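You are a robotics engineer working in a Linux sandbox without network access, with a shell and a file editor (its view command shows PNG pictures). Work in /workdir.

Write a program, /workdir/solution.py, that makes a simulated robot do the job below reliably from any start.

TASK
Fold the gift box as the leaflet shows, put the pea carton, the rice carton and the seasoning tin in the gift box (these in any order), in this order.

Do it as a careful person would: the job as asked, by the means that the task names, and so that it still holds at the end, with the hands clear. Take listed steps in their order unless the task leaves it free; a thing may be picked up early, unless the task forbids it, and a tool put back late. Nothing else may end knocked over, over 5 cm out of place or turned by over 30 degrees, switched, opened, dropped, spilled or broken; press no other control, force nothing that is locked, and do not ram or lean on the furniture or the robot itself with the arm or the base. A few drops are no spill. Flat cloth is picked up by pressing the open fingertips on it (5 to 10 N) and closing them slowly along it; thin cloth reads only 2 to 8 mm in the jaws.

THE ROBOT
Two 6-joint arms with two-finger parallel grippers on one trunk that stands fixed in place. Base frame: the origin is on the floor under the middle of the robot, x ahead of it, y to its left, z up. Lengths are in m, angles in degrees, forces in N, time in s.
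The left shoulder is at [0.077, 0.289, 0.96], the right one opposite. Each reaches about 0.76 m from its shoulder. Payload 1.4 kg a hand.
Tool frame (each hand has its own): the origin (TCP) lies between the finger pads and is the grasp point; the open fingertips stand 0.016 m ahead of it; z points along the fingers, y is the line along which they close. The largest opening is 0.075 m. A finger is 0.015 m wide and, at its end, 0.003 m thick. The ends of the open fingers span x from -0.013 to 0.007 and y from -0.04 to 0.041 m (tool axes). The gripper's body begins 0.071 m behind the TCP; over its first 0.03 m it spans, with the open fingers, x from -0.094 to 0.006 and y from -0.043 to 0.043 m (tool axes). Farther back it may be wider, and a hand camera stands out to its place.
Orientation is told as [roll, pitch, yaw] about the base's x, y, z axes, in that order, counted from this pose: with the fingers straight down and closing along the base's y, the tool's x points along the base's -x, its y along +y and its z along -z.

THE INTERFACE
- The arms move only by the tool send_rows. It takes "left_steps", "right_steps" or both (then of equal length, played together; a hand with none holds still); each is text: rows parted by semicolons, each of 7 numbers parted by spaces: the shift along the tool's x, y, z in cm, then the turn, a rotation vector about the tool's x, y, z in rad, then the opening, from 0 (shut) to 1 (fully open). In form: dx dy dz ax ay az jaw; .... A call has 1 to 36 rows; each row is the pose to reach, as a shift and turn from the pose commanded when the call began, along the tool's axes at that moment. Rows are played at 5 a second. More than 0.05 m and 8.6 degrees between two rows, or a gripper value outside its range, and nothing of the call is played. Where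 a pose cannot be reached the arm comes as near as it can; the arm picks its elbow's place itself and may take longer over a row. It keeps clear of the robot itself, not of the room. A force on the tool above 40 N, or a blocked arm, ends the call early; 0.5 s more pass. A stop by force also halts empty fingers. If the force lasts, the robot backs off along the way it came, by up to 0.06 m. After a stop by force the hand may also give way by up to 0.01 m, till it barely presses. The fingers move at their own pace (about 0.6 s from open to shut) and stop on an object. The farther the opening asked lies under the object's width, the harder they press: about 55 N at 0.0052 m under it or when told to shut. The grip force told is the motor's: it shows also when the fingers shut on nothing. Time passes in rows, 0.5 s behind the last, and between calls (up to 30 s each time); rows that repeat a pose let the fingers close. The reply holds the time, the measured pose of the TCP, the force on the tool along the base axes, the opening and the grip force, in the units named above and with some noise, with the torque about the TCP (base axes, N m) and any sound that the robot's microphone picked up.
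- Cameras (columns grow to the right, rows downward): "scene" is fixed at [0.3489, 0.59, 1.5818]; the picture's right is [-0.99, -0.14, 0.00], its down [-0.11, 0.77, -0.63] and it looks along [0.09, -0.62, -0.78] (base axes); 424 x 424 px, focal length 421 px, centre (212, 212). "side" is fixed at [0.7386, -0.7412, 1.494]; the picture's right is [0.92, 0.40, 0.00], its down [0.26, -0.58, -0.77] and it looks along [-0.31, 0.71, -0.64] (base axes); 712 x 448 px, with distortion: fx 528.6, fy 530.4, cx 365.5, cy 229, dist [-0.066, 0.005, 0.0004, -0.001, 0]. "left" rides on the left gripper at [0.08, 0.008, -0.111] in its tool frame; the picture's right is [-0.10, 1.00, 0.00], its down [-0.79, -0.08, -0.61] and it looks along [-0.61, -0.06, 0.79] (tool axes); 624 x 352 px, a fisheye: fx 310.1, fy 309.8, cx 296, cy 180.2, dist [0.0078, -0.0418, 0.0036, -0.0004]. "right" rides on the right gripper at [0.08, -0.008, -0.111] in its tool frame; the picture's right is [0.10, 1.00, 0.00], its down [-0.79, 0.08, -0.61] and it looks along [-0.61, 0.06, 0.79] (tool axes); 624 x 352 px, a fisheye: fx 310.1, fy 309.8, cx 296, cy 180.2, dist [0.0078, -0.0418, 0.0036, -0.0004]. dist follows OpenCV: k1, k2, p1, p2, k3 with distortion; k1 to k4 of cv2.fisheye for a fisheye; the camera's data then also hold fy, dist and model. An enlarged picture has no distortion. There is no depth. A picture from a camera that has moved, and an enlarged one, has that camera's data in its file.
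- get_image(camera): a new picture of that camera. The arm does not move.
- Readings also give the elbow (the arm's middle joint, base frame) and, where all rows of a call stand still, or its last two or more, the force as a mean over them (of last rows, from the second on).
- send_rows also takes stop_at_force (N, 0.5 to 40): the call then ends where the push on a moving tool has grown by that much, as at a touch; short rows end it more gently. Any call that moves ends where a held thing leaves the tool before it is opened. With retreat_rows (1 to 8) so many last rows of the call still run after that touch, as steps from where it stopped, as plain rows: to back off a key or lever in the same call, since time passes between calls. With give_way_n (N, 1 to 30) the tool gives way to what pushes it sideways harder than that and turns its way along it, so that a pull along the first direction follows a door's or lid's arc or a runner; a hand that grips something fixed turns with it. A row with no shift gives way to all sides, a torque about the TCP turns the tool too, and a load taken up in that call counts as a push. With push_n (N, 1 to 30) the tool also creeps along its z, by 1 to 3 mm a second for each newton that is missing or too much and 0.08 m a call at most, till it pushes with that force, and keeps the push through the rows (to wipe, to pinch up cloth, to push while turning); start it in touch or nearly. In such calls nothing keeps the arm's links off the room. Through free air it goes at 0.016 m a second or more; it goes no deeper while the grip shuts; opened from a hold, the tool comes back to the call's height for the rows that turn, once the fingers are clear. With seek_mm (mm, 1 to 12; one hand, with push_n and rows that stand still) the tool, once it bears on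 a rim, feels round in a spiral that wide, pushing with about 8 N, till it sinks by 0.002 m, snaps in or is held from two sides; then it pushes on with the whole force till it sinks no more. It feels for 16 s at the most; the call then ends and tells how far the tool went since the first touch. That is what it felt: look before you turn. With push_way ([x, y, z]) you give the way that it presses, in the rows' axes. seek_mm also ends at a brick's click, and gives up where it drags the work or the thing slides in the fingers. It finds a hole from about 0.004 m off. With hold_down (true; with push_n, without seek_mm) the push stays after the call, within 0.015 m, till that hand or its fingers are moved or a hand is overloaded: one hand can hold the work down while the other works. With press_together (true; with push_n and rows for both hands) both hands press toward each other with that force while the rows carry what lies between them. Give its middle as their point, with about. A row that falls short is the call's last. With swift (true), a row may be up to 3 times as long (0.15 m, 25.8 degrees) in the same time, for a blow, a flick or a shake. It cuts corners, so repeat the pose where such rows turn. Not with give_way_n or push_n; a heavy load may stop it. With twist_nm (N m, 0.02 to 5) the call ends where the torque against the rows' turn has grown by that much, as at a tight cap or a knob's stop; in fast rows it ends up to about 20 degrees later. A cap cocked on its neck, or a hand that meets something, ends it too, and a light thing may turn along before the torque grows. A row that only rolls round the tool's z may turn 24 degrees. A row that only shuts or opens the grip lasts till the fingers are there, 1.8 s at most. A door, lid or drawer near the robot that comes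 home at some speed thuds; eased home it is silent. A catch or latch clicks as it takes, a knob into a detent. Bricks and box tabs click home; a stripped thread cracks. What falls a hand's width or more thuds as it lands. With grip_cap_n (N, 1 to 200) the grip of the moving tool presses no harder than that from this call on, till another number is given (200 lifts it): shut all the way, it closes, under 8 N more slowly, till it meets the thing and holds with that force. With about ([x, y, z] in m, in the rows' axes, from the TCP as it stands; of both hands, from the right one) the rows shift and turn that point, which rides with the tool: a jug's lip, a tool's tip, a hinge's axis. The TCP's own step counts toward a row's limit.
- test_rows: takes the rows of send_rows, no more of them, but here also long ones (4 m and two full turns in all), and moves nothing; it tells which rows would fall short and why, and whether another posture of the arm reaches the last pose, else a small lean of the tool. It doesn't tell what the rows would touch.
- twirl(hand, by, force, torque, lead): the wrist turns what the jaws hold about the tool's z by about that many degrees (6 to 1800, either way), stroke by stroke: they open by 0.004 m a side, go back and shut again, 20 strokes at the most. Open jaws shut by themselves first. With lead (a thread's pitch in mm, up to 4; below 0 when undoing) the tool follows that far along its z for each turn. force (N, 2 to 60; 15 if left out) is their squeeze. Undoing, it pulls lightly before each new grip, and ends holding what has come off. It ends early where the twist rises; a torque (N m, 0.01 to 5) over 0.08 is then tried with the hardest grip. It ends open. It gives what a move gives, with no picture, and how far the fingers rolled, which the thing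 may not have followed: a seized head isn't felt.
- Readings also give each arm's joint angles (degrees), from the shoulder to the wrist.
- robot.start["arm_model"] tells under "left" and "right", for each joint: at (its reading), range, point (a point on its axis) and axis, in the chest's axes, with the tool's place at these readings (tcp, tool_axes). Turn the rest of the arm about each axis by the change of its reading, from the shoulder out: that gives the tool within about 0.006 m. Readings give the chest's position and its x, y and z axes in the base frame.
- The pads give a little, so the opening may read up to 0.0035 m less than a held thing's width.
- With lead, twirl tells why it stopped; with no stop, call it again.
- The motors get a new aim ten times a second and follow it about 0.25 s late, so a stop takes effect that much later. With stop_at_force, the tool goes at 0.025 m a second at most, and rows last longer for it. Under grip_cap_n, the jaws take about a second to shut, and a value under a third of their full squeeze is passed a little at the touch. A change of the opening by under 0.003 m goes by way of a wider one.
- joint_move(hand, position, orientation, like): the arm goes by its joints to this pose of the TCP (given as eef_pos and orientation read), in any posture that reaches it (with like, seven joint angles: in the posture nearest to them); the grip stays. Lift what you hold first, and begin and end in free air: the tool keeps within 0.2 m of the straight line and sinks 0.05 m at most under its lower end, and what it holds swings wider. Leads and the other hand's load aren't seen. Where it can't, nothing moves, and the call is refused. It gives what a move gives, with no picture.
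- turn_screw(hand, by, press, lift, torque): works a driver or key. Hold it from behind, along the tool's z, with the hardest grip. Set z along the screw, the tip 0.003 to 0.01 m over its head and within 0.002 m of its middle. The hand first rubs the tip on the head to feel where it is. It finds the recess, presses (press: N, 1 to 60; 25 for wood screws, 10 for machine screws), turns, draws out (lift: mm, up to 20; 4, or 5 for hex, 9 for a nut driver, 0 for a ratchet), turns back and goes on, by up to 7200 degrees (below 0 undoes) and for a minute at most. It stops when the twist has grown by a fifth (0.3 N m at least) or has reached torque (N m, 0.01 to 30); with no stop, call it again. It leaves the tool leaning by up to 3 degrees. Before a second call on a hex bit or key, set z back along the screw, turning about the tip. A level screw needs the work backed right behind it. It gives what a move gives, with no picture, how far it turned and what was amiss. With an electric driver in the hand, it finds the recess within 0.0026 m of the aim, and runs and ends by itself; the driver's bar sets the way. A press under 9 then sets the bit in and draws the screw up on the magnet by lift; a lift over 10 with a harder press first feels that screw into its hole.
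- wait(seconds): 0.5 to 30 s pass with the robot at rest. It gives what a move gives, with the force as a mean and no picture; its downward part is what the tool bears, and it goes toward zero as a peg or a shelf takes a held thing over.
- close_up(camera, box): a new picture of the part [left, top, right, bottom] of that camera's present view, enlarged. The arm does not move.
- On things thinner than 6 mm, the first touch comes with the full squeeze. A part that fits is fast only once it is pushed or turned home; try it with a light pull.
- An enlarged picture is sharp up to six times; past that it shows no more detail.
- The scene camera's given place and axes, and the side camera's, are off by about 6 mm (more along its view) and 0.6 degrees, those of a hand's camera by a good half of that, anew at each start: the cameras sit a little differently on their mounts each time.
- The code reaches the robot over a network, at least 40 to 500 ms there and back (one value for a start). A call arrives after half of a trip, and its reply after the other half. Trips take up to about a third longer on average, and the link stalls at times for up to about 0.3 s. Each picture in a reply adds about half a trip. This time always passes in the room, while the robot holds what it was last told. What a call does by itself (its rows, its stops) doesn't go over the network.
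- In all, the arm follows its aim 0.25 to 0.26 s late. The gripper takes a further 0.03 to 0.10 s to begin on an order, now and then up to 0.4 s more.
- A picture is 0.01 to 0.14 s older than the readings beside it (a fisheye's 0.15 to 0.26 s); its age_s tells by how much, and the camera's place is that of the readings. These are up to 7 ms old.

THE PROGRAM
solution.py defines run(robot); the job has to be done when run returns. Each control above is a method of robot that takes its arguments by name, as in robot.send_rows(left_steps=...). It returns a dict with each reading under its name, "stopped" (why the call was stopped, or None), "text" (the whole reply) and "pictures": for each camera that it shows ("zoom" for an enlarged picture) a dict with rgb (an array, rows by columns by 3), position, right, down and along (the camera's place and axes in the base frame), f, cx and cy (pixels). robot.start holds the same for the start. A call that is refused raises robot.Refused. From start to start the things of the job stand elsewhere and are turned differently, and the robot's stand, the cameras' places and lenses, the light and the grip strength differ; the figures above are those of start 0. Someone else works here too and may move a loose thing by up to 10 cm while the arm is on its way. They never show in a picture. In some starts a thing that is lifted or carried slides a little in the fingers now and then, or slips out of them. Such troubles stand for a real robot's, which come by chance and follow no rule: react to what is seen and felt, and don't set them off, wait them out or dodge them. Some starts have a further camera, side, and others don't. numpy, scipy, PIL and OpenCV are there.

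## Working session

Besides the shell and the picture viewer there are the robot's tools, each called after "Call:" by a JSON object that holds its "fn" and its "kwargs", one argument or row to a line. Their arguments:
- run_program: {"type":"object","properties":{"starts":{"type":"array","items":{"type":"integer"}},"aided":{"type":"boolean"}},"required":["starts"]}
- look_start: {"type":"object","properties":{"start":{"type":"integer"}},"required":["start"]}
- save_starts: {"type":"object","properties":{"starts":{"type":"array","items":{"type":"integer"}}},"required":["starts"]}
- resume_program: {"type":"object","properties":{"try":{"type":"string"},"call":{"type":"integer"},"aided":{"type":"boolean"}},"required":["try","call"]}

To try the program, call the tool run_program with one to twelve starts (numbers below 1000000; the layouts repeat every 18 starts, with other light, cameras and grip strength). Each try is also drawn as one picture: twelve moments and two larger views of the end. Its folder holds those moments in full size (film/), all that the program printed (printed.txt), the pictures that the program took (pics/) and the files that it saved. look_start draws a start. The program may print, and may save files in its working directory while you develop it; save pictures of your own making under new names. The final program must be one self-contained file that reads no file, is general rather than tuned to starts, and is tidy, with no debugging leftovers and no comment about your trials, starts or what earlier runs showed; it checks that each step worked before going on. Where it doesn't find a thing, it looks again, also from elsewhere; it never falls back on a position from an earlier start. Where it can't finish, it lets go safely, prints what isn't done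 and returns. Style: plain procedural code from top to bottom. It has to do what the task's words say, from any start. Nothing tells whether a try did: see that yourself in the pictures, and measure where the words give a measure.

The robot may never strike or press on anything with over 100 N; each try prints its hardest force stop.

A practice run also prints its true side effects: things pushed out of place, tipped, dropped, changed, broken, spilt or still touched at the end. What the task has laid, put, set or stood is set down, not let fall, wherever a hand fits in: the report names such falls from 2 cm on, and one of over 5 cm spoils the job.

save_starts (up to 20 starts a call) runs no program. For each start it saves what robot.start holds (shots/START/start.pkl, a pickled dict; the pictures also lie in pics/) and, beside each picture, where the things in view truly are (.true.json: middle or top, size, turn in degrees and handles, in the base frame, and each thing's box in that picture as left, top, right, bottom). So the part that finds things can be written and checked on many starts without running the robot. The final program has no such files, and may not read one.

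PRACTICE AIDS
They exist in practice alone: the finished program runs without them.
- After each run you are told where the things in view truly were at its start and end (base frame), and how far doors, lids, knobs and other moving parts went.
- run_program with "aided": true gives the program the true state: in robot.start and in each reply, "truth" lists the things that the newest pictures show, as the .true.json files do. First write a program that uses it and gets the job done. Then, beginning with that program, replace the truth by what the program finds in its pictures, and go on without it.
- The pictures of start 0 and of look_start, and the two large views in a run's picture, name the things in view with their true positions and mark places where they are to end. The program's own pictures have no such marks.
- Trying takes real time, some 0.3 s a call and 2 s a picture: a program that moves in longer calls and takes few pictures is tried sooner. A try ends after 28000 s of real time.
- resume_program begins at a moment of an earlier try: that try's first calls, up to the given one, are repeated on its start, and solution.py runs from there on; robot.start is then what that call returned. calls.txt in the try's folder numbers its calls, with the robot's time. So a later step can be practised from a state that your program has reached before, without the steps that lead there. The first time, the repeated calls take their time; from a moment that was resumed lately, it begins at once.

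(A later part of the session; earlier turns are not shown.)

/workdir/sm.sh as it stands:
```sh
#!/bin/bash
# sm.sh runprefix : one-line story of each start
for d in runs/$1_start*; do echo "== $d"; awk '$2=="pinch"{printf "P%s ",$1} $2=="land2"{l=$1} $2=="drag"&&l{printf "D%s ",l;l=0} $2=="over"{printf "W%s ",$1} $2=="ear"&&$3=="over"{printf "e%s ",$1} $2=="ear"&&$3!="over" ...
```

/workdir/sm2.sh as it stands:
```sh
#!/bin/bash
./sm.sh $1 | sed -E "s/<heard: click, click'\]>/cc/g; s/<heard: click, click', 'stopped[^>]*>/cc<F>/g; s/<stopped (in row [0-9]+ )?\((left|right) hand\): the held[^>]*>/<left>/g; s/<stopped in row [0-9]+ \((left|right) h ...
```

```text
truly, parts that move: gift box right front ear turns from 90 (shut) to 0 (open) degrees: 0 at the start, -3.8 to 150.7 on the way, 89.6 at the end; gift box front wall turns from 90 (shut) to 0 (open) degrees: 0 at the start, 0 to 137.4 on the way, 89.6 at the end; gift box right outer wall turns from 90 (shut) to 0 (open) degrees: 0 at the start, -1.9 to 90.6 on the way, 89.4 at the end; gift box right wall top turns from 90 (shut) to 0 (open) degrees: 0 at the start, -0.1 to 98.8 on the way, 89.1 at the end; gift box right inner wall turns from 90 (shut) to 0 (open) degrees: 0 at the start, 0 to 111.6 on the way, 90.2 at the end; gift box right back ear turns from 90 (shut) to 0 (open) degrees: 0 at the start, -57.7 to 147.5 on the way, 89.6 at the end; gift box left front ear turns from 90 (shut) to 0 (open) degrees: 0 at the start, -3.8 to 148.7 on the way, 89.6 at the end; gift box back wall turns from 90 (shut) to 0 (open) degrees: 0 at the start, 0 to 156.2 on the way, 87 at the end

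start 66: the program ran to its end; ended at 783 s after 532 calls; force stops 0; side effects: none; picture: runs/069_start66/film.png
truly, at the start (base frame, m): gift box middle [0.493, 0.263, 0.741], turned -70.0 degrees; pea carton middle [0.513, -0.199, 0.772], turned -61.0 degrees; gift box inside top [0.497, 0.264, 0.743], turned -70.0 degrees; rice carton middle [0.439, -0.24, 0.772], turned -61.0 degrees; seasoning tin middle [0.419, -0.118, 0.772], turned -151.0 degrees; gift box front wall middle [0.403, 0.231, 0.741], turned to 0.0 degrees (shut 90.0, open 0.0); gift box right front ear middle [0.451, 0.099, 0.741], turned to 0.0 degrees (shut 90.0, open 0.0); gift box left front ear middle [0.357, 0.364, 0.741], turned to 0.0 degrees (shut 90.0, open 0.0); gift box right outer wall middle [0.54, 0.131, 0.741], turned to 0.0 degrees (shut 90.0, open 0.0); maple board middle [0.453, -0.178, 0.745], turned -151.0 degrees; gift box right wall top middle [0.55, 0.103, 0.741], turned to 0.0 degrees (shut 90.0, open 0.0); gift box left outer wall middle [0.446, 0.395, 0.741], turned to 0.0 degrees (shut 90.0, open 0.0); gift box right inner wall middle [0.56, 0.075, 0.741], turned to 0.0 degrees (shut 90.0, open 0.0); gift box left wall top middle [0.436, 0.423, 0.741], turned to 0.0 degrees (shut 90.0, open 0.0); gift box left inner wall middle [0.426, 0.451, 0.741], turned to 0.0 degrees (shut 90.0, open 0.0); gift box back wall middle [0.583, 0.295, 0.741], turned to 0.0 degrees (shut 90.0, open 0.0)
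truly, at the end (base frame, m): gift box middle [0.395, 0.114, 0.741], turned -36.0 degrees; pea carton middle [0.445, 0.084, 0.765], turned 54.0 degrees; gift box inside top [0.398, 0.117, 0.743], turned -36.0 degrees; rice carton middle [0.348, 0.153, 0.765], turned 54.0 degrees; seasoning tin middle [0.405, 0.117, 0.765], turned 93.0 degrees; maple board middle [0.453, -0.178, 0.745], turned -151.0 degrees; gift box left back ear middle [0.329, 0.21, 0.769], turned to 89.6 degrees (shut 90.0, open 0.0); gift box left wall top middle [0.306, 0.178, 0.795], turned to 89.4 degrees (shut 90.0, open 0.0); gift box left outer wall middle [0.303, 0.18, 0.768], turned to 89.4 degrees (shut 90.0, open 0.0); gift box left inner wall middle [0.309, 0.176, 0.769], turned to 89.8 degrees (shut 90.0, open 0.0); gift box back wall middle [0.436, 0.171, 0.768], turned to 86.1 degrees (shut 90.0, open 0.0); gift box left front ear middle [0.284, 0.147, 0.767], turned to 89.6 degrees (shut 90.0, open 0.0); gift box right front ear middle [0.463, 0.019, 0.767], turned to 89.6 degrees (shut 90.0, open 0.0); gift box front wall middle [0.355, 0.058, 0.768], turned to 90.5 degrees (shut 90.0, open 0.0); gift box right wall top middle [0.485, 0.05, 0.795], turned to 89.7 degrees (shut 90.0, open 0.0); gift box right outer wall middle [0.487, 0.048, 0.768], turned to 89.4 degrees (shut 90.0, open 0.0)
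truly, parts that move: gift box front wall turns from 90 (shut) to 0 (open) degrees: 0 at the start, 0 to 147.7 on the way, 90.5 at the end; gift box right front ear turns from 90 (shut) to 0 (open) degrees: 0 at the start, -27.2 to 147.6 on the way, 89.6 at the end; gift box left front ear turns from 90 (shut) to 0 (open) degrees: 0 at the start, -27.2 to 148.6 on the way, 89.6 at the end; gift box right outer wall turns from 90 (shut) to 0 (open) degrees: 0 at the start, 0 to 90.5 on the way, 89.4 at the end; gift box right wall top turns from 90 (shut) to 0 (open) degrees: 0 at the start, 0 to 98.9 on the way, 89.7 at the end; gift box left outer wall turns from 90 (shut) to 0 (open) degrees: 0 at the start, -1.9 to 90.5 on the way, 89.4 at the end; gift box right inner wall turns from 90 (shut) to 0 (open) degrees: 0 at the start, 0 to 110.1 on the way, 89.5 at the end; gift box left wall top turns from 90 (shut) to 0 (open) degrees: 0 at the start, -0.1 to 99.3 on the way, 89.4 at the end

start 67: the program ran to its end; ended at 737 s after 453 calls; force stops 0; side effects: none; picture: runs/069_start67/film.png
truly, at the start (base frame, m): gift box middle [0.354, 0.178, 0.741], turned -82.0 degrees; pea carton middle [0.576, -0.327, 0.772], turned -66.0 degrees; gift box inside top [0.358, 0.178, 0.743], turned -82.0 degrees; rice carton middle [0.5, -0.362, 0.772], turned -66.0 degrees; seasoning tin middle [0.49, -0.239, 0.772], turned -156.0 degrees; gift box right front ear middle [0.28, 0.025, 0.741], turned to 0.0 degrees (shut 90.0, open 0.0); gift box front wall middle [0.26, 0.165, 0.741], turned to 0.0 degrees (shut 90.0, open 0.0); gift box right outer wall middle [0.374, 0.039, 0.741], turned to 0.0 degrees (shut 90.0, open 0.0);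 gift box right wall top middle [0.378, 0.009, 0.741], turned to 0.0 degrees (shut 90.0, open 0.0); gift box right inner wall middle [0.382, -0.02, 0.741], turned to 0.0 degrees (shut 90.0, open 0.0); gift box left front ear middle [0.242, 0.304, 0.741], turned to 0.0 degrees (shut 90.0, open 0.0); gift box right back ear middle [0.467, 0.051, 0.741], turned to 0.0 degrees (shut 90.0, open 0.0); gift box back wall middle [0.449, 0.191, 0.741], turned to 0.0 degrees (shut 90.0, open 0.0); gift box left outer wall middle [0.335, 0.316, 0.741], turned to 0.0 degrees (shut 90.0, open 0.0); gift box left wall top middle [0.331, 0.346, 0.741], turned to 0.0 degrees (shut 90.0, open 0.0); maple board middle [0.518, -0.301, 0.745], turned -156.0 degrees
truly, at the end (base frame, m): gift box middle [0.348, 0.076, 0.741], turned -36.0 degrees; pea carton middle [0.403, 0.043, 0.765], turned 53.0 degrees; gift box inside top [0.35, 0.08, 0.743], turned -36.0 degrees; rice carton middle [0.304, 0.118, 0.765], turned 54.0 degrees; seasoning tin middle [0.353, 0.075, 0.765], turned -112.0 degrees; maple board middle [0.518, -0.301, 0.745], turned -156.0 degrees; gift box left back ear middle [0.282, 0.173, 0.768], turned to 89.6 degrees (shut 90.0, open 0.0); gift box left wall top middle [0.258, 0.141, 0.795], turned to 86.5 degrees (shut 90.0, open 0.0); gift box left outer wall middle [0.256, 0.143, 0.768], turned to 89.5 degrees (shut 90.0, open 0.0); gift box left inner wall middle [0.262, 0.139, 0.769], turned to 92.7 degrees (shut 90.0, open 0.0); gift box right front ear middle [0.415, -0.019, 0.766], turned to 89.6 degrees (shut 90.0, open 0.0); gift box back wall middle [0.389, 0.133, 0.768], turned to 87.9 degrees (shut 90.0, open 0.0); gift box right wall top middle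 [0.437, 0.011, 0.795], turned to 87.7 degrees (shut 90.0, open 0.0); gift box front wall middle [0.307, 0.021, 0.768], turned to 91.1 degrees (shut 90.0, open 0.0); gift box right outer wall middle [0.44, 0.01, 0.768], turned to 89.5 degrees (shut 90.0, open 0.0); gift box left front ear middle [0.236, 0.11, 0.766], turned to 89.6 degrees (shut 90.0, open 0.0)
truly, parts that move: gift box right front ear turns from 90 (shut) to 0 (open) degrees: 0 at the start, -47.8 to 161.1 on the way, 89.6 at the end; gift box front wall turns from 90 (shut) to 0 (open) degrees: 0 at the start, 0 to 151.1 on the way, 91.1 at the end; gift box right outer wall turns from 90 (shut) to 0 (open) degrees: 0 at the start, 0 to 90.5 on the way, 89.5 at the end; gift box right wall top turns from 90 (shut) to 0 (open) degrees: 0 at the start, 0 to 99.5 on the way, 87.7 at the end; gift box right inner wall turns from 90 (shut) to 0 (open) degrees: 0 at the start, -0.1 to 111.3 on the way, 91.5 at the end; gift box left front ear turns from 90 (shut) to 0 (open) degrees: 0 at the start, -41.4 to 147.7 on the way, 89.6 at the end; gift box right back ear turns from 90 (shut) to 0 (open) degrees: 0 at the start, -7.1 to 148.9 on the way, 89.6 at the end; gift box back wall turns from 90 (shut) to 0 (open) degrees: 0 at the start, 0 to 139.8 on the way, 87.9 at the end

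start 68: the program ran to its end; ended at 666 s after 439 calls; force stops 0; side effects: none; picture: runs/069_start68/film.png
truly, at the start (base frame, m): gift box middle [0.41, 0.142, 0.741], turned -94.0 degrees; pea carton middle [0.53, -0.313, 0.772], turned -153.0 degrees; gift box inside top [0.414, 0.142, 0.743], turned -94.0 degrees; rice carton middle [0.492, -0.238, 0.772], turned -153.0 degrees; seasoning tin middle [0.615, -0.223, 0.772], turned 117.0 degrees; gift box front wall middle [0.314, 0.149, 0.741], turned to 0.0 degrees (shut 90.0, open 0.0); gift box right front ear middle [0.306, 0.008, 0.741], turned to 0.0 degrees (shut 90.0, open 0.0); gift box right outer wall middle [0.401, 0.003, 0.741], turned to 0.0 degrees (shut 90.0, open 0.0); gift box right wall top middle [0.399, -0.027, 0.741], turned to 0.0 degrees (shut 90.0, open 0.0); gift box left front ear middle [0.325, 0.289, 0.741], turned to 0.0 degrees (shut 90.0, open 0.0); gift box back wall middle [0.505, 0.136, 0.741], turned to 0.0 degrees (shut 90.0, open 0.0); gift box left outer wall middle [0.419, 0.282, 0.741], turned to 0.0 degrees (shut 90.0, open 0.0); gift box right inner wall middle [0.397, -0.056, 0.741], turned to 0.0 degrees (shut 90.0, open 0.0); gift box right back ear middle [0.495, -0.004, 0.741], turned to 0.0 degrees (shut 90.0, open 0.0); gift box left wall top middle [0.421, 0.312, 0.741], turned to 0.0 degrees (shut 90.0, open 0.0); gift box left inner wall middle [0.423, 0.341, 0.741], turned to 0.0 degrees (shut 90.0, open 0.0)
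truly, at the end (base frame, m): gift box middle [0.343, 0.08, 0.741], turned 144.0 degrees; pea carton middle [0.395, 0.045, 0.765], turned -126.0 degrees; gift box inside top [0.341, 0.077, 0.743], turned 144.0 degrees; rice carton middle [0.306, 0.113, 0.765], turned -126.0 degrees; seasoning tin middle [0.347, 0.076, 0.765], turned -120.0 degrees; maple board middle [0.554, -0.254, 0.745], turned 117.0 degrees; gift box right front ear middle [0.277, 0.176, 0.766], turned to 89.6 degrees (shut 90.0, open 0.0); gift box right wall top middle [0.254, 0.146, 0.795], turned to 87.9 degrees (shut 90.0, open 0.0); gift box right outer wall middle [0.252, 0.147, 0.768], turned to 89.5 degrees (shut 90.0, open 0.0); gift box right inner wall middle [0.257, 0.143, 0.769], turned to 91.3 degrees (shut 90.0, open 0.0); gift box front wall middle [0.384, 0.135, 0.768], turned to 91.4 degrees (shut 90.0, open 0.0); gift box left back ear middle [0.409, -0.016, 0.768], turned to 89.6 degrees (shut 90.0, open 0.0); gift box left wall top middle [0.432, 0.015, 0.795], turned to 88.7 degrees (shut 90.0, open 0.0); gift box back wall middle [0.302, 0.024, 0.768], turned to 87.8 degrees (shut 90.0, open 0.0); gift box right back ear middle [0.231, 0.114, 0.768], turned to 89.6 degrees (shut 90.0, open 0.0); gift box left outer wall middle [0.435, 0.013, 0.768], turned to 89.5 degrees (shut 90.0, open 0.0)
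truly, parts that move: gift box front wall turns from 90 (shut) to 0 (open) degrees: 0 at the start, 0 to 136.8 on the way, 91.4 at the end; gift box right front ear turns from 90 (shut) to 0 (open) degrees: 0 at the start, -3 to 153.5 on the way, 89.6 at the end; gift box right outer wall turns from 90 (shut) to 0 (open) degrees: 0 at the start, -0.3 to 90.6 on the way, 89.5 at the end; gift box right wall top turns from 90 (shut) to 0 (open) degrees: 0 at the start, -0.1 to 99.6 on the way, 87.9 at the end; gift box left front ear turns from 90 (shut) to 0 (open) degrees: 0 at the start, -3 to 158.9 on the way, 89.6 at the end; gift box back wall turns from 90 (shut) to 0 (open) degrees: 0 at the start, -0.1 to 158.7 on the way, 87.8 at the end; gift box left outer wall turns from 90 (shut) to 0 (open) degrees: 0 at the start, 0 to 90.9 on the way, 89.5 at the end; gift box right inner wall turns from 90 (shut) to 0 (open) degrees: 0 at the start, -0.1 to 108.3 on the way, 91.3 at the end

start 69: the program ran to its end; ended at 835 s after 482 calls; force stops 0; side effects: none; picture: runs/069_start69/film.png
truly, at the start (base frame, m): gift box middle [0.433, 0.377, 0.741], turned -113.0 degrees; pea carton middle [0.482, -0.122, 0.772], turned -132.0 degrees; gift box inside top [0.436, 0.375, 0.743], turned -113.0 degrees; rice carton middle [0.42, -0.066, 0.772], turned -132.0 degrees; seasoning tin middle [0.528, -0.008, 0.772], turned 138.0 degrees; gift box right front ear middle [0.29, 0.285, 0.741], turned to 0.0 degrees (shut 90.0, open 0.0); gift box right outer wall middle [0.377, 0.248, 0.741], turned to 0.0 degrees (shut 90.0, open 0.0); gift box right wall top middle [0.365, 0.221, 0.741], turned to 0.0 degrees (shut 90.0, open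 0.0); gift box front wall middle [0.345, 0.415, 0.741], turned to 0.0 degrees (shut 90.0, open 0.0); gift box right inner wall middle [0.354, 0.194, 0.741], turned to 0.0 degrees (shut 90.0, open 0.0); gift box right back ear middle [0.463, 0.21, 0.741], turned to 0.0 degrees (shut 90.0, open 0.0); gift box back wall middle [0.52, 0.339, 0.741], turned to 0.0 degrees (shut 90.0, open 0.0); gift box left front ear middle [0.402, 0.543, 0.741], turned to 0.0 degrees (shut 90.0, open 0.0); gift box left outer wall middle [0.488, 0.505, 0.741], turned to 0.0 degrees (shut 90.0, open 0.0); gift box left wall top middle [0.5, 0.533, 0.741], turned to 0.0 degrees (shut 90.0, open 0.0); gift box left back ear middle [0.575, 0.468, 0.741], turned to 0.0 degrees (shut 90.0, open 0.0)
truly, at the end (base frame, m): gift box middle [0.345, 0.158, 0.741], turned 148.0 degrees; pea carton middle [0.399, 0.122, 0.765], turned -125.0 degrees; gift box inside top [0.342, 0.155, 0.743], turned 148.0 degrees; rice carton middle [0.299, 0.193, 0.765], turned -123.0 degrees; seasoning tin middle [0.353, 0.158, 0.765], turned -142.0 degrees; gift box right front ear middle [0.272, 0.249, 0.766], turned to 89.6 degrees (shut 90.0, open 0.0); gift box right wall top middle [0.251, 0.217, 0.795], turned to 87.5 degrees (shut 90.0, open 0.0); gift box front wall middle [0.381, 0.216, 0.768], turned to 90.9 degrees (shut 90.0, open 0.0); gift box right outer wall middle [0.249, 0.219, 0.768], turned to 89.5 degrees (shut 90.0, open 0.0); gift box right inner wall middle [0.255, 0.215, 0.769], turned to 91.7 degrees (shut 90.0, open 0.0); gift box right back ear middle [0.231, 0.184, 0.768], turned to 89.6 degrees (shut 90.0, open 0.0); maple board middle [0.483, -0.059, 0.745], turned 138.0 degrees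; gift box left front ear middle [0.458, 0.131, 0.766], turned to 89.6 degrees (shut 90.0, open 0.0); gift box back wall middle [0.307, 0.099, 0.768], turned to 87.9 degrees (shut 90.0, open 0.0); gift box left wall top middle [0.438, 0.099, 0.795], turned to 89.0 degrees (shut 90.0, open 0.0); gift box left inner wall middle [0.434, 0.101, 0.769], turned to 90.3 degrees (shut 90.0, open 0.0)
truly, parts that move: gift box right front ear turns from 90 (shut) to 0 (open) degrees: 0 at the start, -2.2 to 152.7 on the way, 89.6 at the end; gift box right outer wall turns from 90 (shut) to 0 (open) degrees: 0 at the start, -1.9 to 90.5 on the way, 89.5 at the end; gift box right wall top turns from 90 (shut) to 0 (open) degrees: 0 at the start, -0.2 to 99.8 on the way, 87.5 at the end; gift box front wall turns from 90 (shut) to 0 (open) degrees: 0 at the start, 0 to 136.2 on the way, 90.9 at the end; gift box right inner wall turns from 90 (shut) to 0 (open) degrees: 0 at the start, -0.1 to 108.2 on the way, 91.7 at the end; gift box right back ear turns from 90 (shut) to 0 (open) degrees: 0 at the start, -68 to 148 on the way, 89.6 at the end; gift box back wall turns from 90 (shut) to 0 (open) degrees: 0 at the start, 0 to 159.5 on the way, 87.9 at the end; gift box left front ear turns from 90 (shut) to 0 (open) degrees: 0 at the start, -2.3 to 148.9 on the way, 89.6 at the end

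start 70: the program ran to its end; ended at 782 s after 524 calls; force stops 0; side effects: none; picture: runs/069_start70/film.png
truly, at the start (base frame, m): gift box middle [0.3, 0.203, 0.741], turned -109.0 degrees; pea carton middle [0.536, -0.197, 0.772], turned -79.0 degrees; gift box inside top [0.304, 0.201, 0.743], turned -109.0 degrees; rice carton middle [0.453, -0.212, 0.772], turned -79.0 degrees; seasoning tin middle [0.474, -0.091, 0.772], turned -169.0 degrees; gift box front wall middle [0.21, 0.234, 0.741], turned to 0.0 degrees (shut 90.0, open 0.0); gift box back wall middle [0.391, 0.171, 0.741], turned to 0.0 degrees (shut 90.0, open 0.0); gift box right outer wall middle [0.254, 0.071, 0.741], turned to 0.0 degrees (shut 90.0, open 0.0); gift box right wall top middle [0.244, 0.042, 0.741], turned to 0.0 degrees (shut 90.0, open 0.0); gift box right front ear middle [0.165, 0.101, 0.741], turned to 0.0 degrees (shut 90.0, open 0.0); gift box right back ear middle [0.343, 0.039, 0.741], turned to 0.0 degrees (shut 90.0, open 0.0); gift box left outer wall middle [0.347, 0.335, 0.741], turned to 0.0 degrees (shut 90.0, open 0.0); gift box right inner wall middle [0.234, 0.015, 0.741], turned to 0.0 degrees (shut 90.0, open 0.0); gift box left front ear middle [0.258, 0.367, 0.741], turned to 0.0 degrees (shut 90.0, open 0.0); gift box left back ear middle [0.436, 0.304, 0.741], turned to 0.0 degrees (shut 90.0, open 0.0); gift box left wall top middle [0.357, 0.363, 0.741], turned to 0.0 degrees (shut 90.0, open 0.0)
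truly, at the end (base frame, m): gift box middle [0.342, 0.112, 0.741], turned 147.0 degrees; pea carton middle [0.394, 0.077, 0.765], turned -123.0 degrees; gift box inside top [0.34, 0.109, 0.743], turned 147.0 degrees; rice carton middle [0.294, 0.147, 0.765], turned -123.0 degrees; seasoning tin middle [0.345, 0.113, 0.765], turned -131.0 degrees; gift box right front ear middle [0.27, 0.204, 0.767], turned to 89.6 degrees (shut 90.0, open 0.0); maple board middle [0.486, -0.157, 0.745], turned -169.0 degrees; gift box right wall top middle [0.249, 0.172, 0.795], turned to 88.6 degrees (shut 90.0, open 0.0); gift box front wall middle [0.379, 0.17, 0.768], turned to 89.6 degrees (shut 90.0, open 0.0); gift box right outer wall middle [0.247, 0.174, 0.768], turned to 89.5 degrees (shut 90.0, open 0.0); gift box right inner wall middle [0.253, 0.17, 0.769], turned to 90.6 degrees (shut 90.0, open 0.0); gift box right back ear middle [0.229, 0.14, 0.767], turned to 89.6 degrees (shut 90.0, open 0.0); leaflet middle [0.651, 0.262, 0.873], turned -95.0 degrees; gift box left back ear middle [0.413, 0.02, 0.767], turned to 89.6 degrees (shut 90.0, open 0.0); gift box back wall middle [0.304, 0.054, 0.768], turned to 89.5 degrees (shut 90.0, open 0.0); gift box left wall top middle [0.434, 0.052, 0.795], turned to 87.5 degrees (shut 90.0, open 0.0)
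truly, parts that move: gift box front wall turns from 90 (shut) to 0 (open) degrees: 0 at the start, 0 to 139.8 on the way, 89.6 at the end; gift box back wall turns from 90 (shut) to 0 (open) degrees: 0 at the start, -0.1 to 151.8 on the way, 89.5 at the end; gift box right outer wall turns from 90 (shut) to 0 (open) degrees: 0 at the start, 0 to 90.6 on the way, 89.5 at the end; gift box right wall top turns from 90 (shut) to 0 (open) degrees: 0 at the start, 0 to 99.6 on the way, 88.6 at the end; gift box right front ear turns from 90 (shut) to 0 (open) degrees: 0 at the start, -7.1 to 151 on the way, 89.6 at the end; gift box right back ear turns from 90 (shut) to 0 (open) degrees: 0 at the start, -41.9 to 147.2 on the way, 89.6 at the end; gift box left outer wall turns from 90 (shut) to 0 (open) degrees: 0 at the start, 0 to 90.7 on the way, 89.5 at the end; gift box right inner wall turns from 90 (shut) to 0 (open) degrees: 0 at the start, 0 to 109.6 on the way, 90.6 at the end

start 71: the program ran to its end; ended at 716 s after 444 calls; force stops 0; side effects: none; picture: runs/069_start71/film.png
truly, at the start (base frame, m): gift box middle [0.411, 0.215, 0.741], turned -118.0 degrees; pea carton middle [0.328, -0.114, 0.772], turned 72.0 degrees; gift box inside top [0.414, 0.213, 0.743], turned -118.0 degrees; rice carton middle [0.408, -0.14, 0.772], turned 72.0 degrees; seasoning tin middle [0.332, -0.237, 0.772], turned -18.0 degrees; maple board middle [0.353, -0.172, 0.745], turned -18.0 degrees; gift box right front ear middle [0.262, 0.134, 0.741], turned to 0.0 degrees (shut 90.0, open 0.0); gift box right outer wall middle [0.346, 0.091, 0.741], turned to 0.0 degrees (shut 90.0, open 0.0); gift box right wall top middle [0.332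, 0.064, 0.741], turned to 0.0 degrees (shut 90.0, open 0.0); gift box front wall middle [0.326, 0.259, 0.741], turned to 0.0 degrees (shut 90.0, open 0.0); gift box right inner wall middle [0.318, 0.038, 0.741], turned to 0.0 degrees (shut 90.0, open 0.0); gift box right back ear middle [0.429, 0.046, 0.741], turned to 0.0 degrees (shut 90.0, open 0.0); gift box back wall middle [0.496, 0.17, 0.741], turned to 0.0 degrees (shut 90.0, open 0.0); gift box left front ear middle [0.393, 0.383, 0.741], turned to 0.0 degrees (shut 90.0, open 0.0); gift box left outer wall middle [0.476, 0.339, 0.741], turned to 0.0 degrees (shut 90.0, open 0.0); gift box left wall top middle [0.49, 0.365, 0.741], turned to 0.0 degrees (shut 90.0, open 0.0)
truly, at the end (base frame, m): gift box middle [0.345, 0.094, 0.741], turned 151.0 degrees; pea carton middle [0.397, 0.064, 0.765], turned 60.0 degrees; gift box inside top [0.343, 0.091, 0.743], turned 151.0 degrees; rice carton middle [0.296, 0.126, 0.765], turned 60.0 degrees; seasoning tin middle [0.356, 0.092, 0.765], turned -155.0 degrees; maple board middle [0.353, -0.172, 0.745], turned -18.0 degrees; gift box right front ear middle [0.268, 0.182, 0.768], turned to 89.6 degrees (shut 90.0, open 0.0); gift box right wall top middle [0.249, 0.148, 0.795], turned to 88.7 degrees (shut 90.0, open 0.0); gift box front wall middle [0.379, 0.155, 0.768], turned to 88.6 degrees (shut 90.0, open 0.0); gift box right outer wall middle [0.246, 0.15, 0.768], turned to 89.5 degrees (shut 90.0, open 0.0); gift box right inner wall middle [0.253, 0.146, 0.769], turned to 90.5 degrees (shut 90.0, open 0.0); gift box left back ear middle [0.422, 0.007, 0.767], turned to 89.6 degrees (shut 90.0, open 0.0); gift box right back ear middle [0.23, 0.115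, 0.767], turned to 89.6 degrees (shut 90.0, open 0.0); gift box back wall middle [0.311, 0.034, 0.768], turned to 89.4 degrees (shut 90.0, open 0.0); gift box left wall top middle [0.441, 0.04, 0.795], turned to 86.9 degrees (shut 90.0, open 0.0); gift box left outer wall middle [0.444, 0.039, 0.768], turned to 89.5 degrees (shut 90.0, open 0.0)
truly, parts that move: gift box right front ear turns from 90 (shut) to 0 (open) degrees: 0 at the start, -6.1 to 142.8 on the way, 89.6 at the end; gift box right outer wall turns from 90 (shut) to 0 (open) degrees: 0 at the start, 0 to 90.6 on the way, 89.5 at the end; gift box right wall top turns from 90 (shut) to 0 (open) degrees: 0 at the start, -0.1 to 99.3 on the way, 88.7 at the end; gift box front wall turns from 90 (shut) to 0 (open) degrees: 0 at the start, 0 to 138.9 on the way, 88.6 at the end; gift box right inner wall turns from 90 (shut) to 0 (open) degrees: 0 at the start, -0.1 to 110.8 on the way, 90.5 at the end; gift box right back ear turns from 90 (shut) to 0 (open) degrees: 0 at the start, -57.9 to 140.5 on the way, 89.6 at the end; gift box back wall turns from 90 (shut) to 0 (open) degrees: 0 at the start, 0 to 156.3 on the way, 89.4 at the end; gift box left front ear turns from 90 (shut) to 0 (open) degrees: 0 at the start, -6.1 to 144.4 on the way, 89.6 at the end

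start 72: the program ran to its end; ended at 836 s after 459 calls; force stops 0; side effects: none; picture: runs/069_start72/film.png
truly, at the start (base frame, m): gift box middle [0.394, 0.171, 0.741], turned 131.0 degrees; pea carton middle [0.487, -0.29, 0.772], turned -124.0 degrees; gift box inside top [0.391, 0.169, 0.743], turned 131.0 degrees; rice carton middle [0.418, -0.243, 0.772], turned -124.0 degrees; seasoning tin middle [0.518, -0.17, 0.772], turned 146.0 degrees; gift box back wall middle [0.322, 0.109, 0.741], turned to 0.0 degrees (shut 90.0, open 0.0); maple board middle [0.479, -0.226, 0.745], turned 146.0 degrees; gift box left back ear middle [0.416, 0.003, 0.741], turned to 0.0 degrees (shut 90.0, open 0.0); gift box right back ear middle [0.231, 0.215, 0.741], turned to 0.0 degrees (shut 90.0, open 0.0); gift box left outer wall middle [0.486, 0.066, 0.741], turned to 0.0 degrees (shut 90.0, open 0.0); gift box right outer wall middle [0.302, 0.277, 0.741], turned to 0.0 degrees (shut 90.0, open 0.0); gift box left wall top middle [0.506, 0.044, 0.741], turned to 0.0 degrees (shut 90.0, open 0.0); gift box front wall middle [0.466, 0.234, 0.741], turned to 0.0 degrees (shut 90.0, open 0.0); gift box right wall top middle [0.283, 0.299, 0.741], turned to 0.0 degrees (shut 90.0, open 0.0); gift box left inner wall middle [0.525, 0.021, 0.741], turned to 0.0 degrees (shut 90.0, open 0.0); gift box right inner wall middle [0.263, 0.322, 0.741], turned to 0.0 degrees (shut 90.0, open 0.0)
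truly, at the end (base frame, m): gift box middle [0.352, 0.067, 0.741], turned 144.0 degrees; pea carton middle [0.4, 0.028, 0.765], turned -126.0 degrees; gift box inside top [0.35, 0.064, 0.743], turned 144.0 degrees; rice carton middle [0.316, 0.098, 0.765], turned -127.0 degrees; seasoning tin middle [0.35, 0.064, 0.765], turned -19.0 degrees; maple board middle [0.479, -0.226, 0.745], turned 146.0 degrees; gift box right front ear middle [0.285, 0.163, 0.766], turned to 89.6 degrees (shut 90.0, open 0.0); gift box left back ear middle [0.417, -0.03, 0.769], turned to 89.5 degrees (shut 90.0, open 0.0); gift box right wall top middle [0.263, 0.132, 0.795], turned to 89.6 degrees (shut 90.0, open 0.0); gift box right outer wall middle [0.26, 0.134, 0.768], turned to 89.5 degrees (shut 90.0, open 0.0); gift box right inner wall middle [0.266, 0.13, 0.768], turned to 89.6 degrees (shut 90.0, open 0.0); gift box left wall top middle [0.441, 0.002, 0.795], turned to 88.2 degrees (shut 90.0, open 0.0); gift box back wall middle [0.31, 0.01, 0.768], turned to 85.4 degrees (shut 90.0, open 0.0); gift box front wall middle [0.392, 0.122, 0.768], turned to 91.2 degrees (shut 90.0, open 0.0); gift box left outer wall middle [0.444, 0.0, 0.768], turned to 89.5 degrees (shut 90.0, open 0.0); gift box left inner wall middle [0.438, 0.004, 0.769], turned to 91.1 degrees (shut 90.0, open 0.0)
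truly, parts that move: gift box back wall turns from 90 (shut) to 0 (open) degrees: 0 at the start, 0 to 151.4 on the way, 85.4 at the end; gift box left back ear turns from 90 (shut) to 0 (open) degrees: 0 at the start, -48.7 to 152.5 on the way, 89.5 at the end; gift box right back ear turns from 90 (shut) to 0 (open) degrees: 0 at the start, -41.7 to 149.4 on the way, 89.5 at the end; gift box left outer wall turns from 90 (shut) to 0 (open) degrees: 0 at the start, 0 to 90.5 on the way, 89.5 at the end; gift box right outer wall turns from 90 (shut) to 0 (open) degrees: 0 at the start, 0 to 90.5 on the way, 89.5 at the end; gift box left wall top turns from 90 (shut) to 0 (open) degrees: 0 at the start, 0 to 92.1 on the way, 88.2 at the end; gift box front wall turns from 90 (shut) to 0 (open) degrees: 0 at the start, 0 to 140.6 on the way, 91.2 at the end; gift box right wall top turns from 90 (shut) to 0 (open) degrees: 0 at the start, -0.2 to 98.6 on the way, 89.6 at the end
```

```bash
cd /workdir; rm -rf src_069; cp -r src src_069; ./sm2.sh 069
```

```text
59L D D P L W P W C ge ge C ge ge U <left> Q p cc p T C U <left> <left> <left> Q cc p T L C G down-6.5 G down-5.8 G L down5.6 OK 
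63L D D P P P P L W P W C ge ge C ge ge U <left> Q cc p T C U Q cc p T L C G <left>   [ 682 TROUBLE pack: the pea carton slipped out of the fingers ] G down-5.6 G down-2.2 G down-4.8 OK 
65L D D <F> P D P L W P W C ge ge C ge ge U <left> Q cc p T C U Q Q cc p T L C G down-7.6 G down-5.9 G down-5.6 OK 
66D D D D D D   [ 148 TROUBLE raise_wall: the blank does not slide into place ] P W C P W C ge ge C ge ge U <left> <left> <left> <left> Q cc p T C U Q cc p T C G down-7.7 G down-3.1 G R R R L down7.6 L OK 
67L D L D D P W P W C ge ge C ge ge U Q cc p T C U Q p cc p T L C G down-2.0 G down-2.1 G down-3.8 OK 
68L D D P W P W C ge ge C ge ge U <left> <left> Q cc p T C U <left> <left> Q p cc p T L C G down-5.7 G down1.9 G down-3.1 OK 
69L D D D P P L W P P P W C ge ge C ge ge U Q cc p T C U Q cc p T L C G down-5.4 G down-1.8 G down-1.1 OK 
70L D D D D P D P D P W P W C ge ge C ge ge U Q cc p T C U Q cc p T L C G down-4.1 G down-3.6 G L down6.9 OK 
71D D P L W C P W C ge ge C ge ge U Q p cc p T C U Q Q cc p T C G down-7.6 G down-4.3 G down-5.9 OK 
72L D D D P W P L W C ge ge C ge ge U <left> <left> Q p cc p T C U Q Q p cc p T L C G down-4.5 G down6.5 G down1.6 OK 
```

View /workdir/runs/069_start72/film.png

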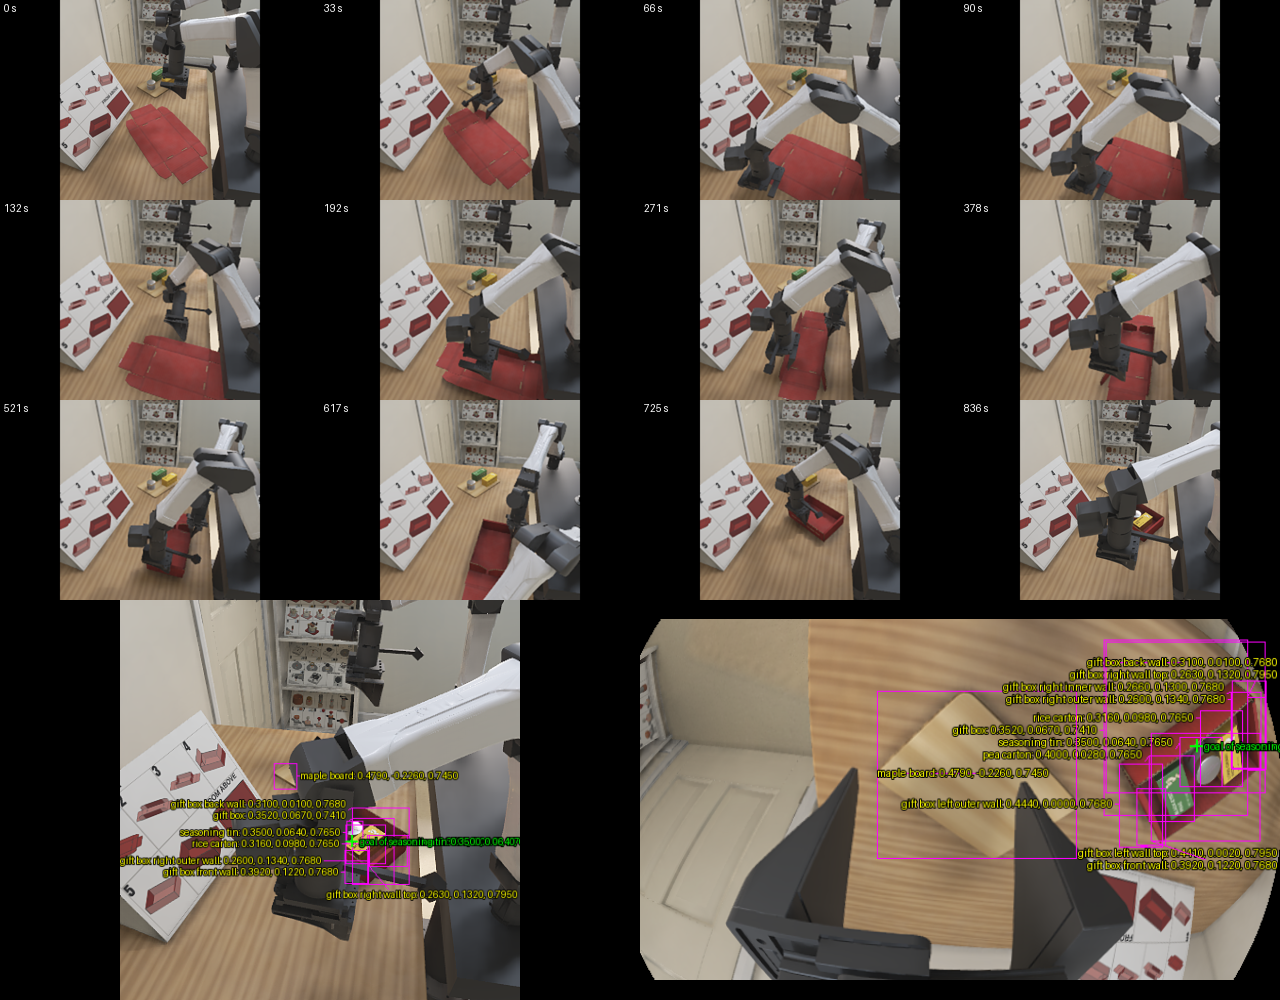

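```bash
cd /workdir; awk '$1<150' runs/069_start66/log.txt | grep -E "edge|land2|drag|TROUBLE" | sed -E 's/lean [-0-9.]+ //; s/o7[0-9.]+ g[0-9]+ \| //' | cut -c1-100 | awk '{a[NR]=$0} END{for(i=1;i<=NR;i++) if (a[i] !~ /drag/ || a[i+1] !~ /drag/) print a[i]}'; awk '$1>660 && $1<700 || $1=="!!"' runs/069_start63/log.txt | tail -9 | cut -c1-170; awk '$1<240' runs/069_start70/log.txt | grep -E "edge|land2|pinch|tilt" | sed -E 's/F \[[^]]*\]//' | cut -c1-120
```

```text
   7 edge 280 leaflet 720 blank 329 651
  20 land2 | l tip [ -94.5 -128.8    2.7] F [-1.  3. 15.] box [493, 263, 742] h110 t0 
  28 drag | l tip [ -90.8 -129.7    2.6] F [-7. -2. 17.] box [399, 331, 742] h152 t0 
  49 land2 | l tip [ -97.5 -126.3    2.3] F [ 0. -2. 17.] box [399, 332, 742] h152 t0 
  52 drag | l tip [ -94.9 -130.1    4. ] F [-4. -3. 16.] box [391, 328, 742] h156 t0 
  72 land2 | l tip [ -98.7 -127.     1.9] F [ 1. -2. 17.] box [391, 328, 742] h156 t0 
  75 drag | l tip [ -95.3 -129.8    3.2] F [-3. -3. 15.] box [386, 326, 742] h158 t0 
  96 land2 | l tip [ -96.8 -126.4    2.3] F [-0. -1. 17.] box [386, 327, 742] h158 t0 
  98 drag | l tip [ -94.2 -130.     3.6] F [-4. -4. 15.] box [379, 323, 742] h162 t0 
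 117 land2 | l tip [ -97.8 -126.5    2.7] F [ 0. -0. 16.] box [379, 323, 742] h162 t0 
 120 drag | l tip [ -94.3 -128.9    3.3] F [-5. -5. 17.] box [371, 319, 742] h165 t0 
 138 land2 | l tip [ -96.2 -126.7    2.3] F [-0. -1. 16.] box [371, 319, 742] h165 t0 
 140 drag | l tip [ -95.  -129.4    4.5] F [-4. -4. 14.] box [366, 316, 742] h168 t0 
 148 TROUBLE raise_wall: the blank does not slide into place | l tip [ -3.3   4.  150.6] F [ 0.  1. 
 670 plan pea carton (270, 90, 0, -10)
 674 good55 pea  match 0.97 at [ 516.  -199.   763.2] yaw -248 err [-2.  -1.  -8.8] 1
 677 astride [-3.5  0.   9.2] | r tip [-137.  -291.5   15.9] lean -0.2 F [ 1.  0. -0.] o75.0 g0 | box [342, 82, 741] h146 t0 e--=90 e-+?90 e+-=90 e++=90 E-=90 E+=90 i-=90
 679 gripped | r tip [-136.9 -289.8   12.2] lean -0.0 F [-1.  2. -1.] o43.7 g44 | box [342, 82, 741] h146 t0 e--=90 e-+?90 e+-=90 e++=90 E-=90 E+=90 i-=90 i+?91 t-=89 t+=
   !! ['stopped in row 4 (right hand): the held thing left the tool; the commanded pose is now the measured one']
 682 TROUBLE pack: the pea carton slipped out of the fingers | l tip [290.  204.7 201.9] lean 0.5 F [-0.  1.  1.] o30.1 g0 | r tip [-138.5 -290.1  101. ] lean -0.5 F [ 2.
 693 fit56 159/0.000 d[-0.5  1.3  0.1 -0.2 -0.2  0. ] sd[2.5 2.6 0.7] 
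 693 plan pea carton (270, 90, 0, -10)
 697 good57 pea  match 0.98 at [ 507.5 -203.   764.5] yaw -251 err [-1.5  0.  -7.5] 1
   6 edge 145 leaflet 560 blank 142 472
  23 land2 | l tip [ 94.4 126.7  -0.6] lean -0.3  o74.8 g0 | box [300, 203, 742] h71 t0 
  50 land2 | l tip [ 94.6 126.6  -0.7] lean -0.5  o74.8 g0 | box [278, 225, 742] h33 t0 
  74 land2 | l tip [ 97.5 126.1  -0.4] lean -0.5  o75.0 g0 | box [286, 254, 742] h24 t0 
  95 land2 | l tip [ 94.7 125.7   1.9] lean -0.6  o74.8 g0 | box [291, 271, 741] h18 t0 
 115 land2 | l tip [89.3 28.  -3.4] lean 2.1  o74.8 g0 | box [291, 271, 741] h17 t0 
 121 pinch | l tip [88.7 28.2  1.7] lean 2.1  o72.4 g14 | box [291, 271, 741] h17 t0 
 123    tilt | l tip [63.8 27.7 15.2] lean -34.9  o48.4 g0 | box [291, 271, 741] h17 t0 w+=6
 135 land2 | l tip [ 95.6 125.9  -1.3] lean -0.4  o74.8 g0 | box [292, 270, 748] h17 t6 w+=6
 155 land2 | l tip [90.5 30.6 -3.7] lean 2.4  o74.8 g0 | box [290, 271, 741] h17 t0 w+=6
 161 pinch | l tip [90.1 31.   1.6] lean 2.4  o72.6 g12 | box [291, 271, 741] h17 t0 w+=6
 163    tilt | l tip [70.6 30.5 19.5] lean -35.8  o60.5 g4 | box [290, 274, 741] h17 t0 w+=57
 176 land2 | l tip [ 97.4 126.6  -1.6] lean -0.4  o74.8 g0 | box [289, 274, 761] h17 t16 E+=2 w+=16
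 193 land2 | l tip [93.2 27.7 -4.8] lean 2.7  o74.8 g0 | box [292, 292, 741] h11 t0 w+=19
 198 pinch | l tip [92.2 28.   1.5] lean 2.8  o67.5 g13 | box [292, 290, 741] h11 t0 w+=19
 200    tilt | l tip [72.  25.7 16.1] lean -34.7  o54.3 g5 | box [292, 290, 741] h11 t0 w+=74
```

```bash
cd /workdir; grep -n -B4 -A2 "force on the tool" runs/069_start65/log.txt | cut -c1-170; grep -E "refused|leaned|plan seas" runs/069_start66/log.txt | cut -c1-120; grep -B2 -A1 -n "force on the tool" runs/068_start60/log.txt | cut -c1-150
```

```text
30-  65 fit12 115/0.000 d[ -6.9 -16.9   1.9  -1.8   0.4  11.7] sd[2.6 4.2 1.4] 
31-  68 fit13 122/0.000 d[-0.8 -2.6  1.6  0.3  0.   0.1] sd[3.1 4.5 1. ] 
32-  71 fit14 126/0.000 d[-3.1 -3.9  2.4  0.4 -0.6  0.4] sd[2.9 1.3 1.9] w+ 1~2(-0) w- 0~2(0)
33-  79 land2 | l tip [90.3 10.7  0.3] lean 3.0 F [-1. -2. 24.] o74.9 g0 | box [316, 275, 741] h13 t0 
34:   !! ['stopped in row 1 (left hand): the force on the tool passed its limit at 40 N (the readings are from after the stop); the commanded']
35-  80 pinch | l tip [89.4  7.   3.9] lean 3.2 F [-0. -1.  0.] o66.8 g0 | box [316, 274, 741] h13 t0 
36-  83    tilt | l tip [79.4 12.5 21.5] lean -37.1 F [ 5. -2. 25.] o59.8 g8 | box [316, 273, 741] h13 t0 w+=51
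 749 plan seasoning tin (0, 195, 0, 20)
 760 refused right [460.9  89.9 880. ] [ -2.9  28.  160.4] room 10
 762 refused right [463.5  87.2 881.1] [ -9.2  15.2 158.9] room 8
 762 refused right [460.9  87.3 880.1] [-13.2  24.4 156.7] room 9
 762 leaned [20.  0.  0.] [463.5  84.6 880.7]
 776 leaned [-10.   0.   0.] [359.   57.5 961.7]
96- 466 swept | l tip [  2.2 101.   15.2] lean -1.3 F [ 1. -1.  4.] o25.9 g1 | box [350, 227, 742] h84 t0 e--=88 e-+=90 e+-=86 e++=91 E+=90 i+=59 t+=9
97- 467 squeezed | l tip [  2.8 106.7  15.4] lean 0.0 F [-2.  0.  4.] o8.6 g53 | box [350, 226, 741] h84 t0 e--=88 e-+=90 e+-=86 e++=90 E+=90 i+=110 t
98:   !! ['heard: click, click', 'stopped in row 11 (left hand): the force on the tool passed its limit at 40 N (the readings are from after the stop)
99- 470 pushed | l tip [  2.5 111.3   4.4] lean 0.0 F [1. 0. 3.] o9.4 g9 | box [350, 226, 742] h84 t0 e--=88 e-+=90 e+-=86 e++=90 E+=90 i+=100 t+=81 w
```

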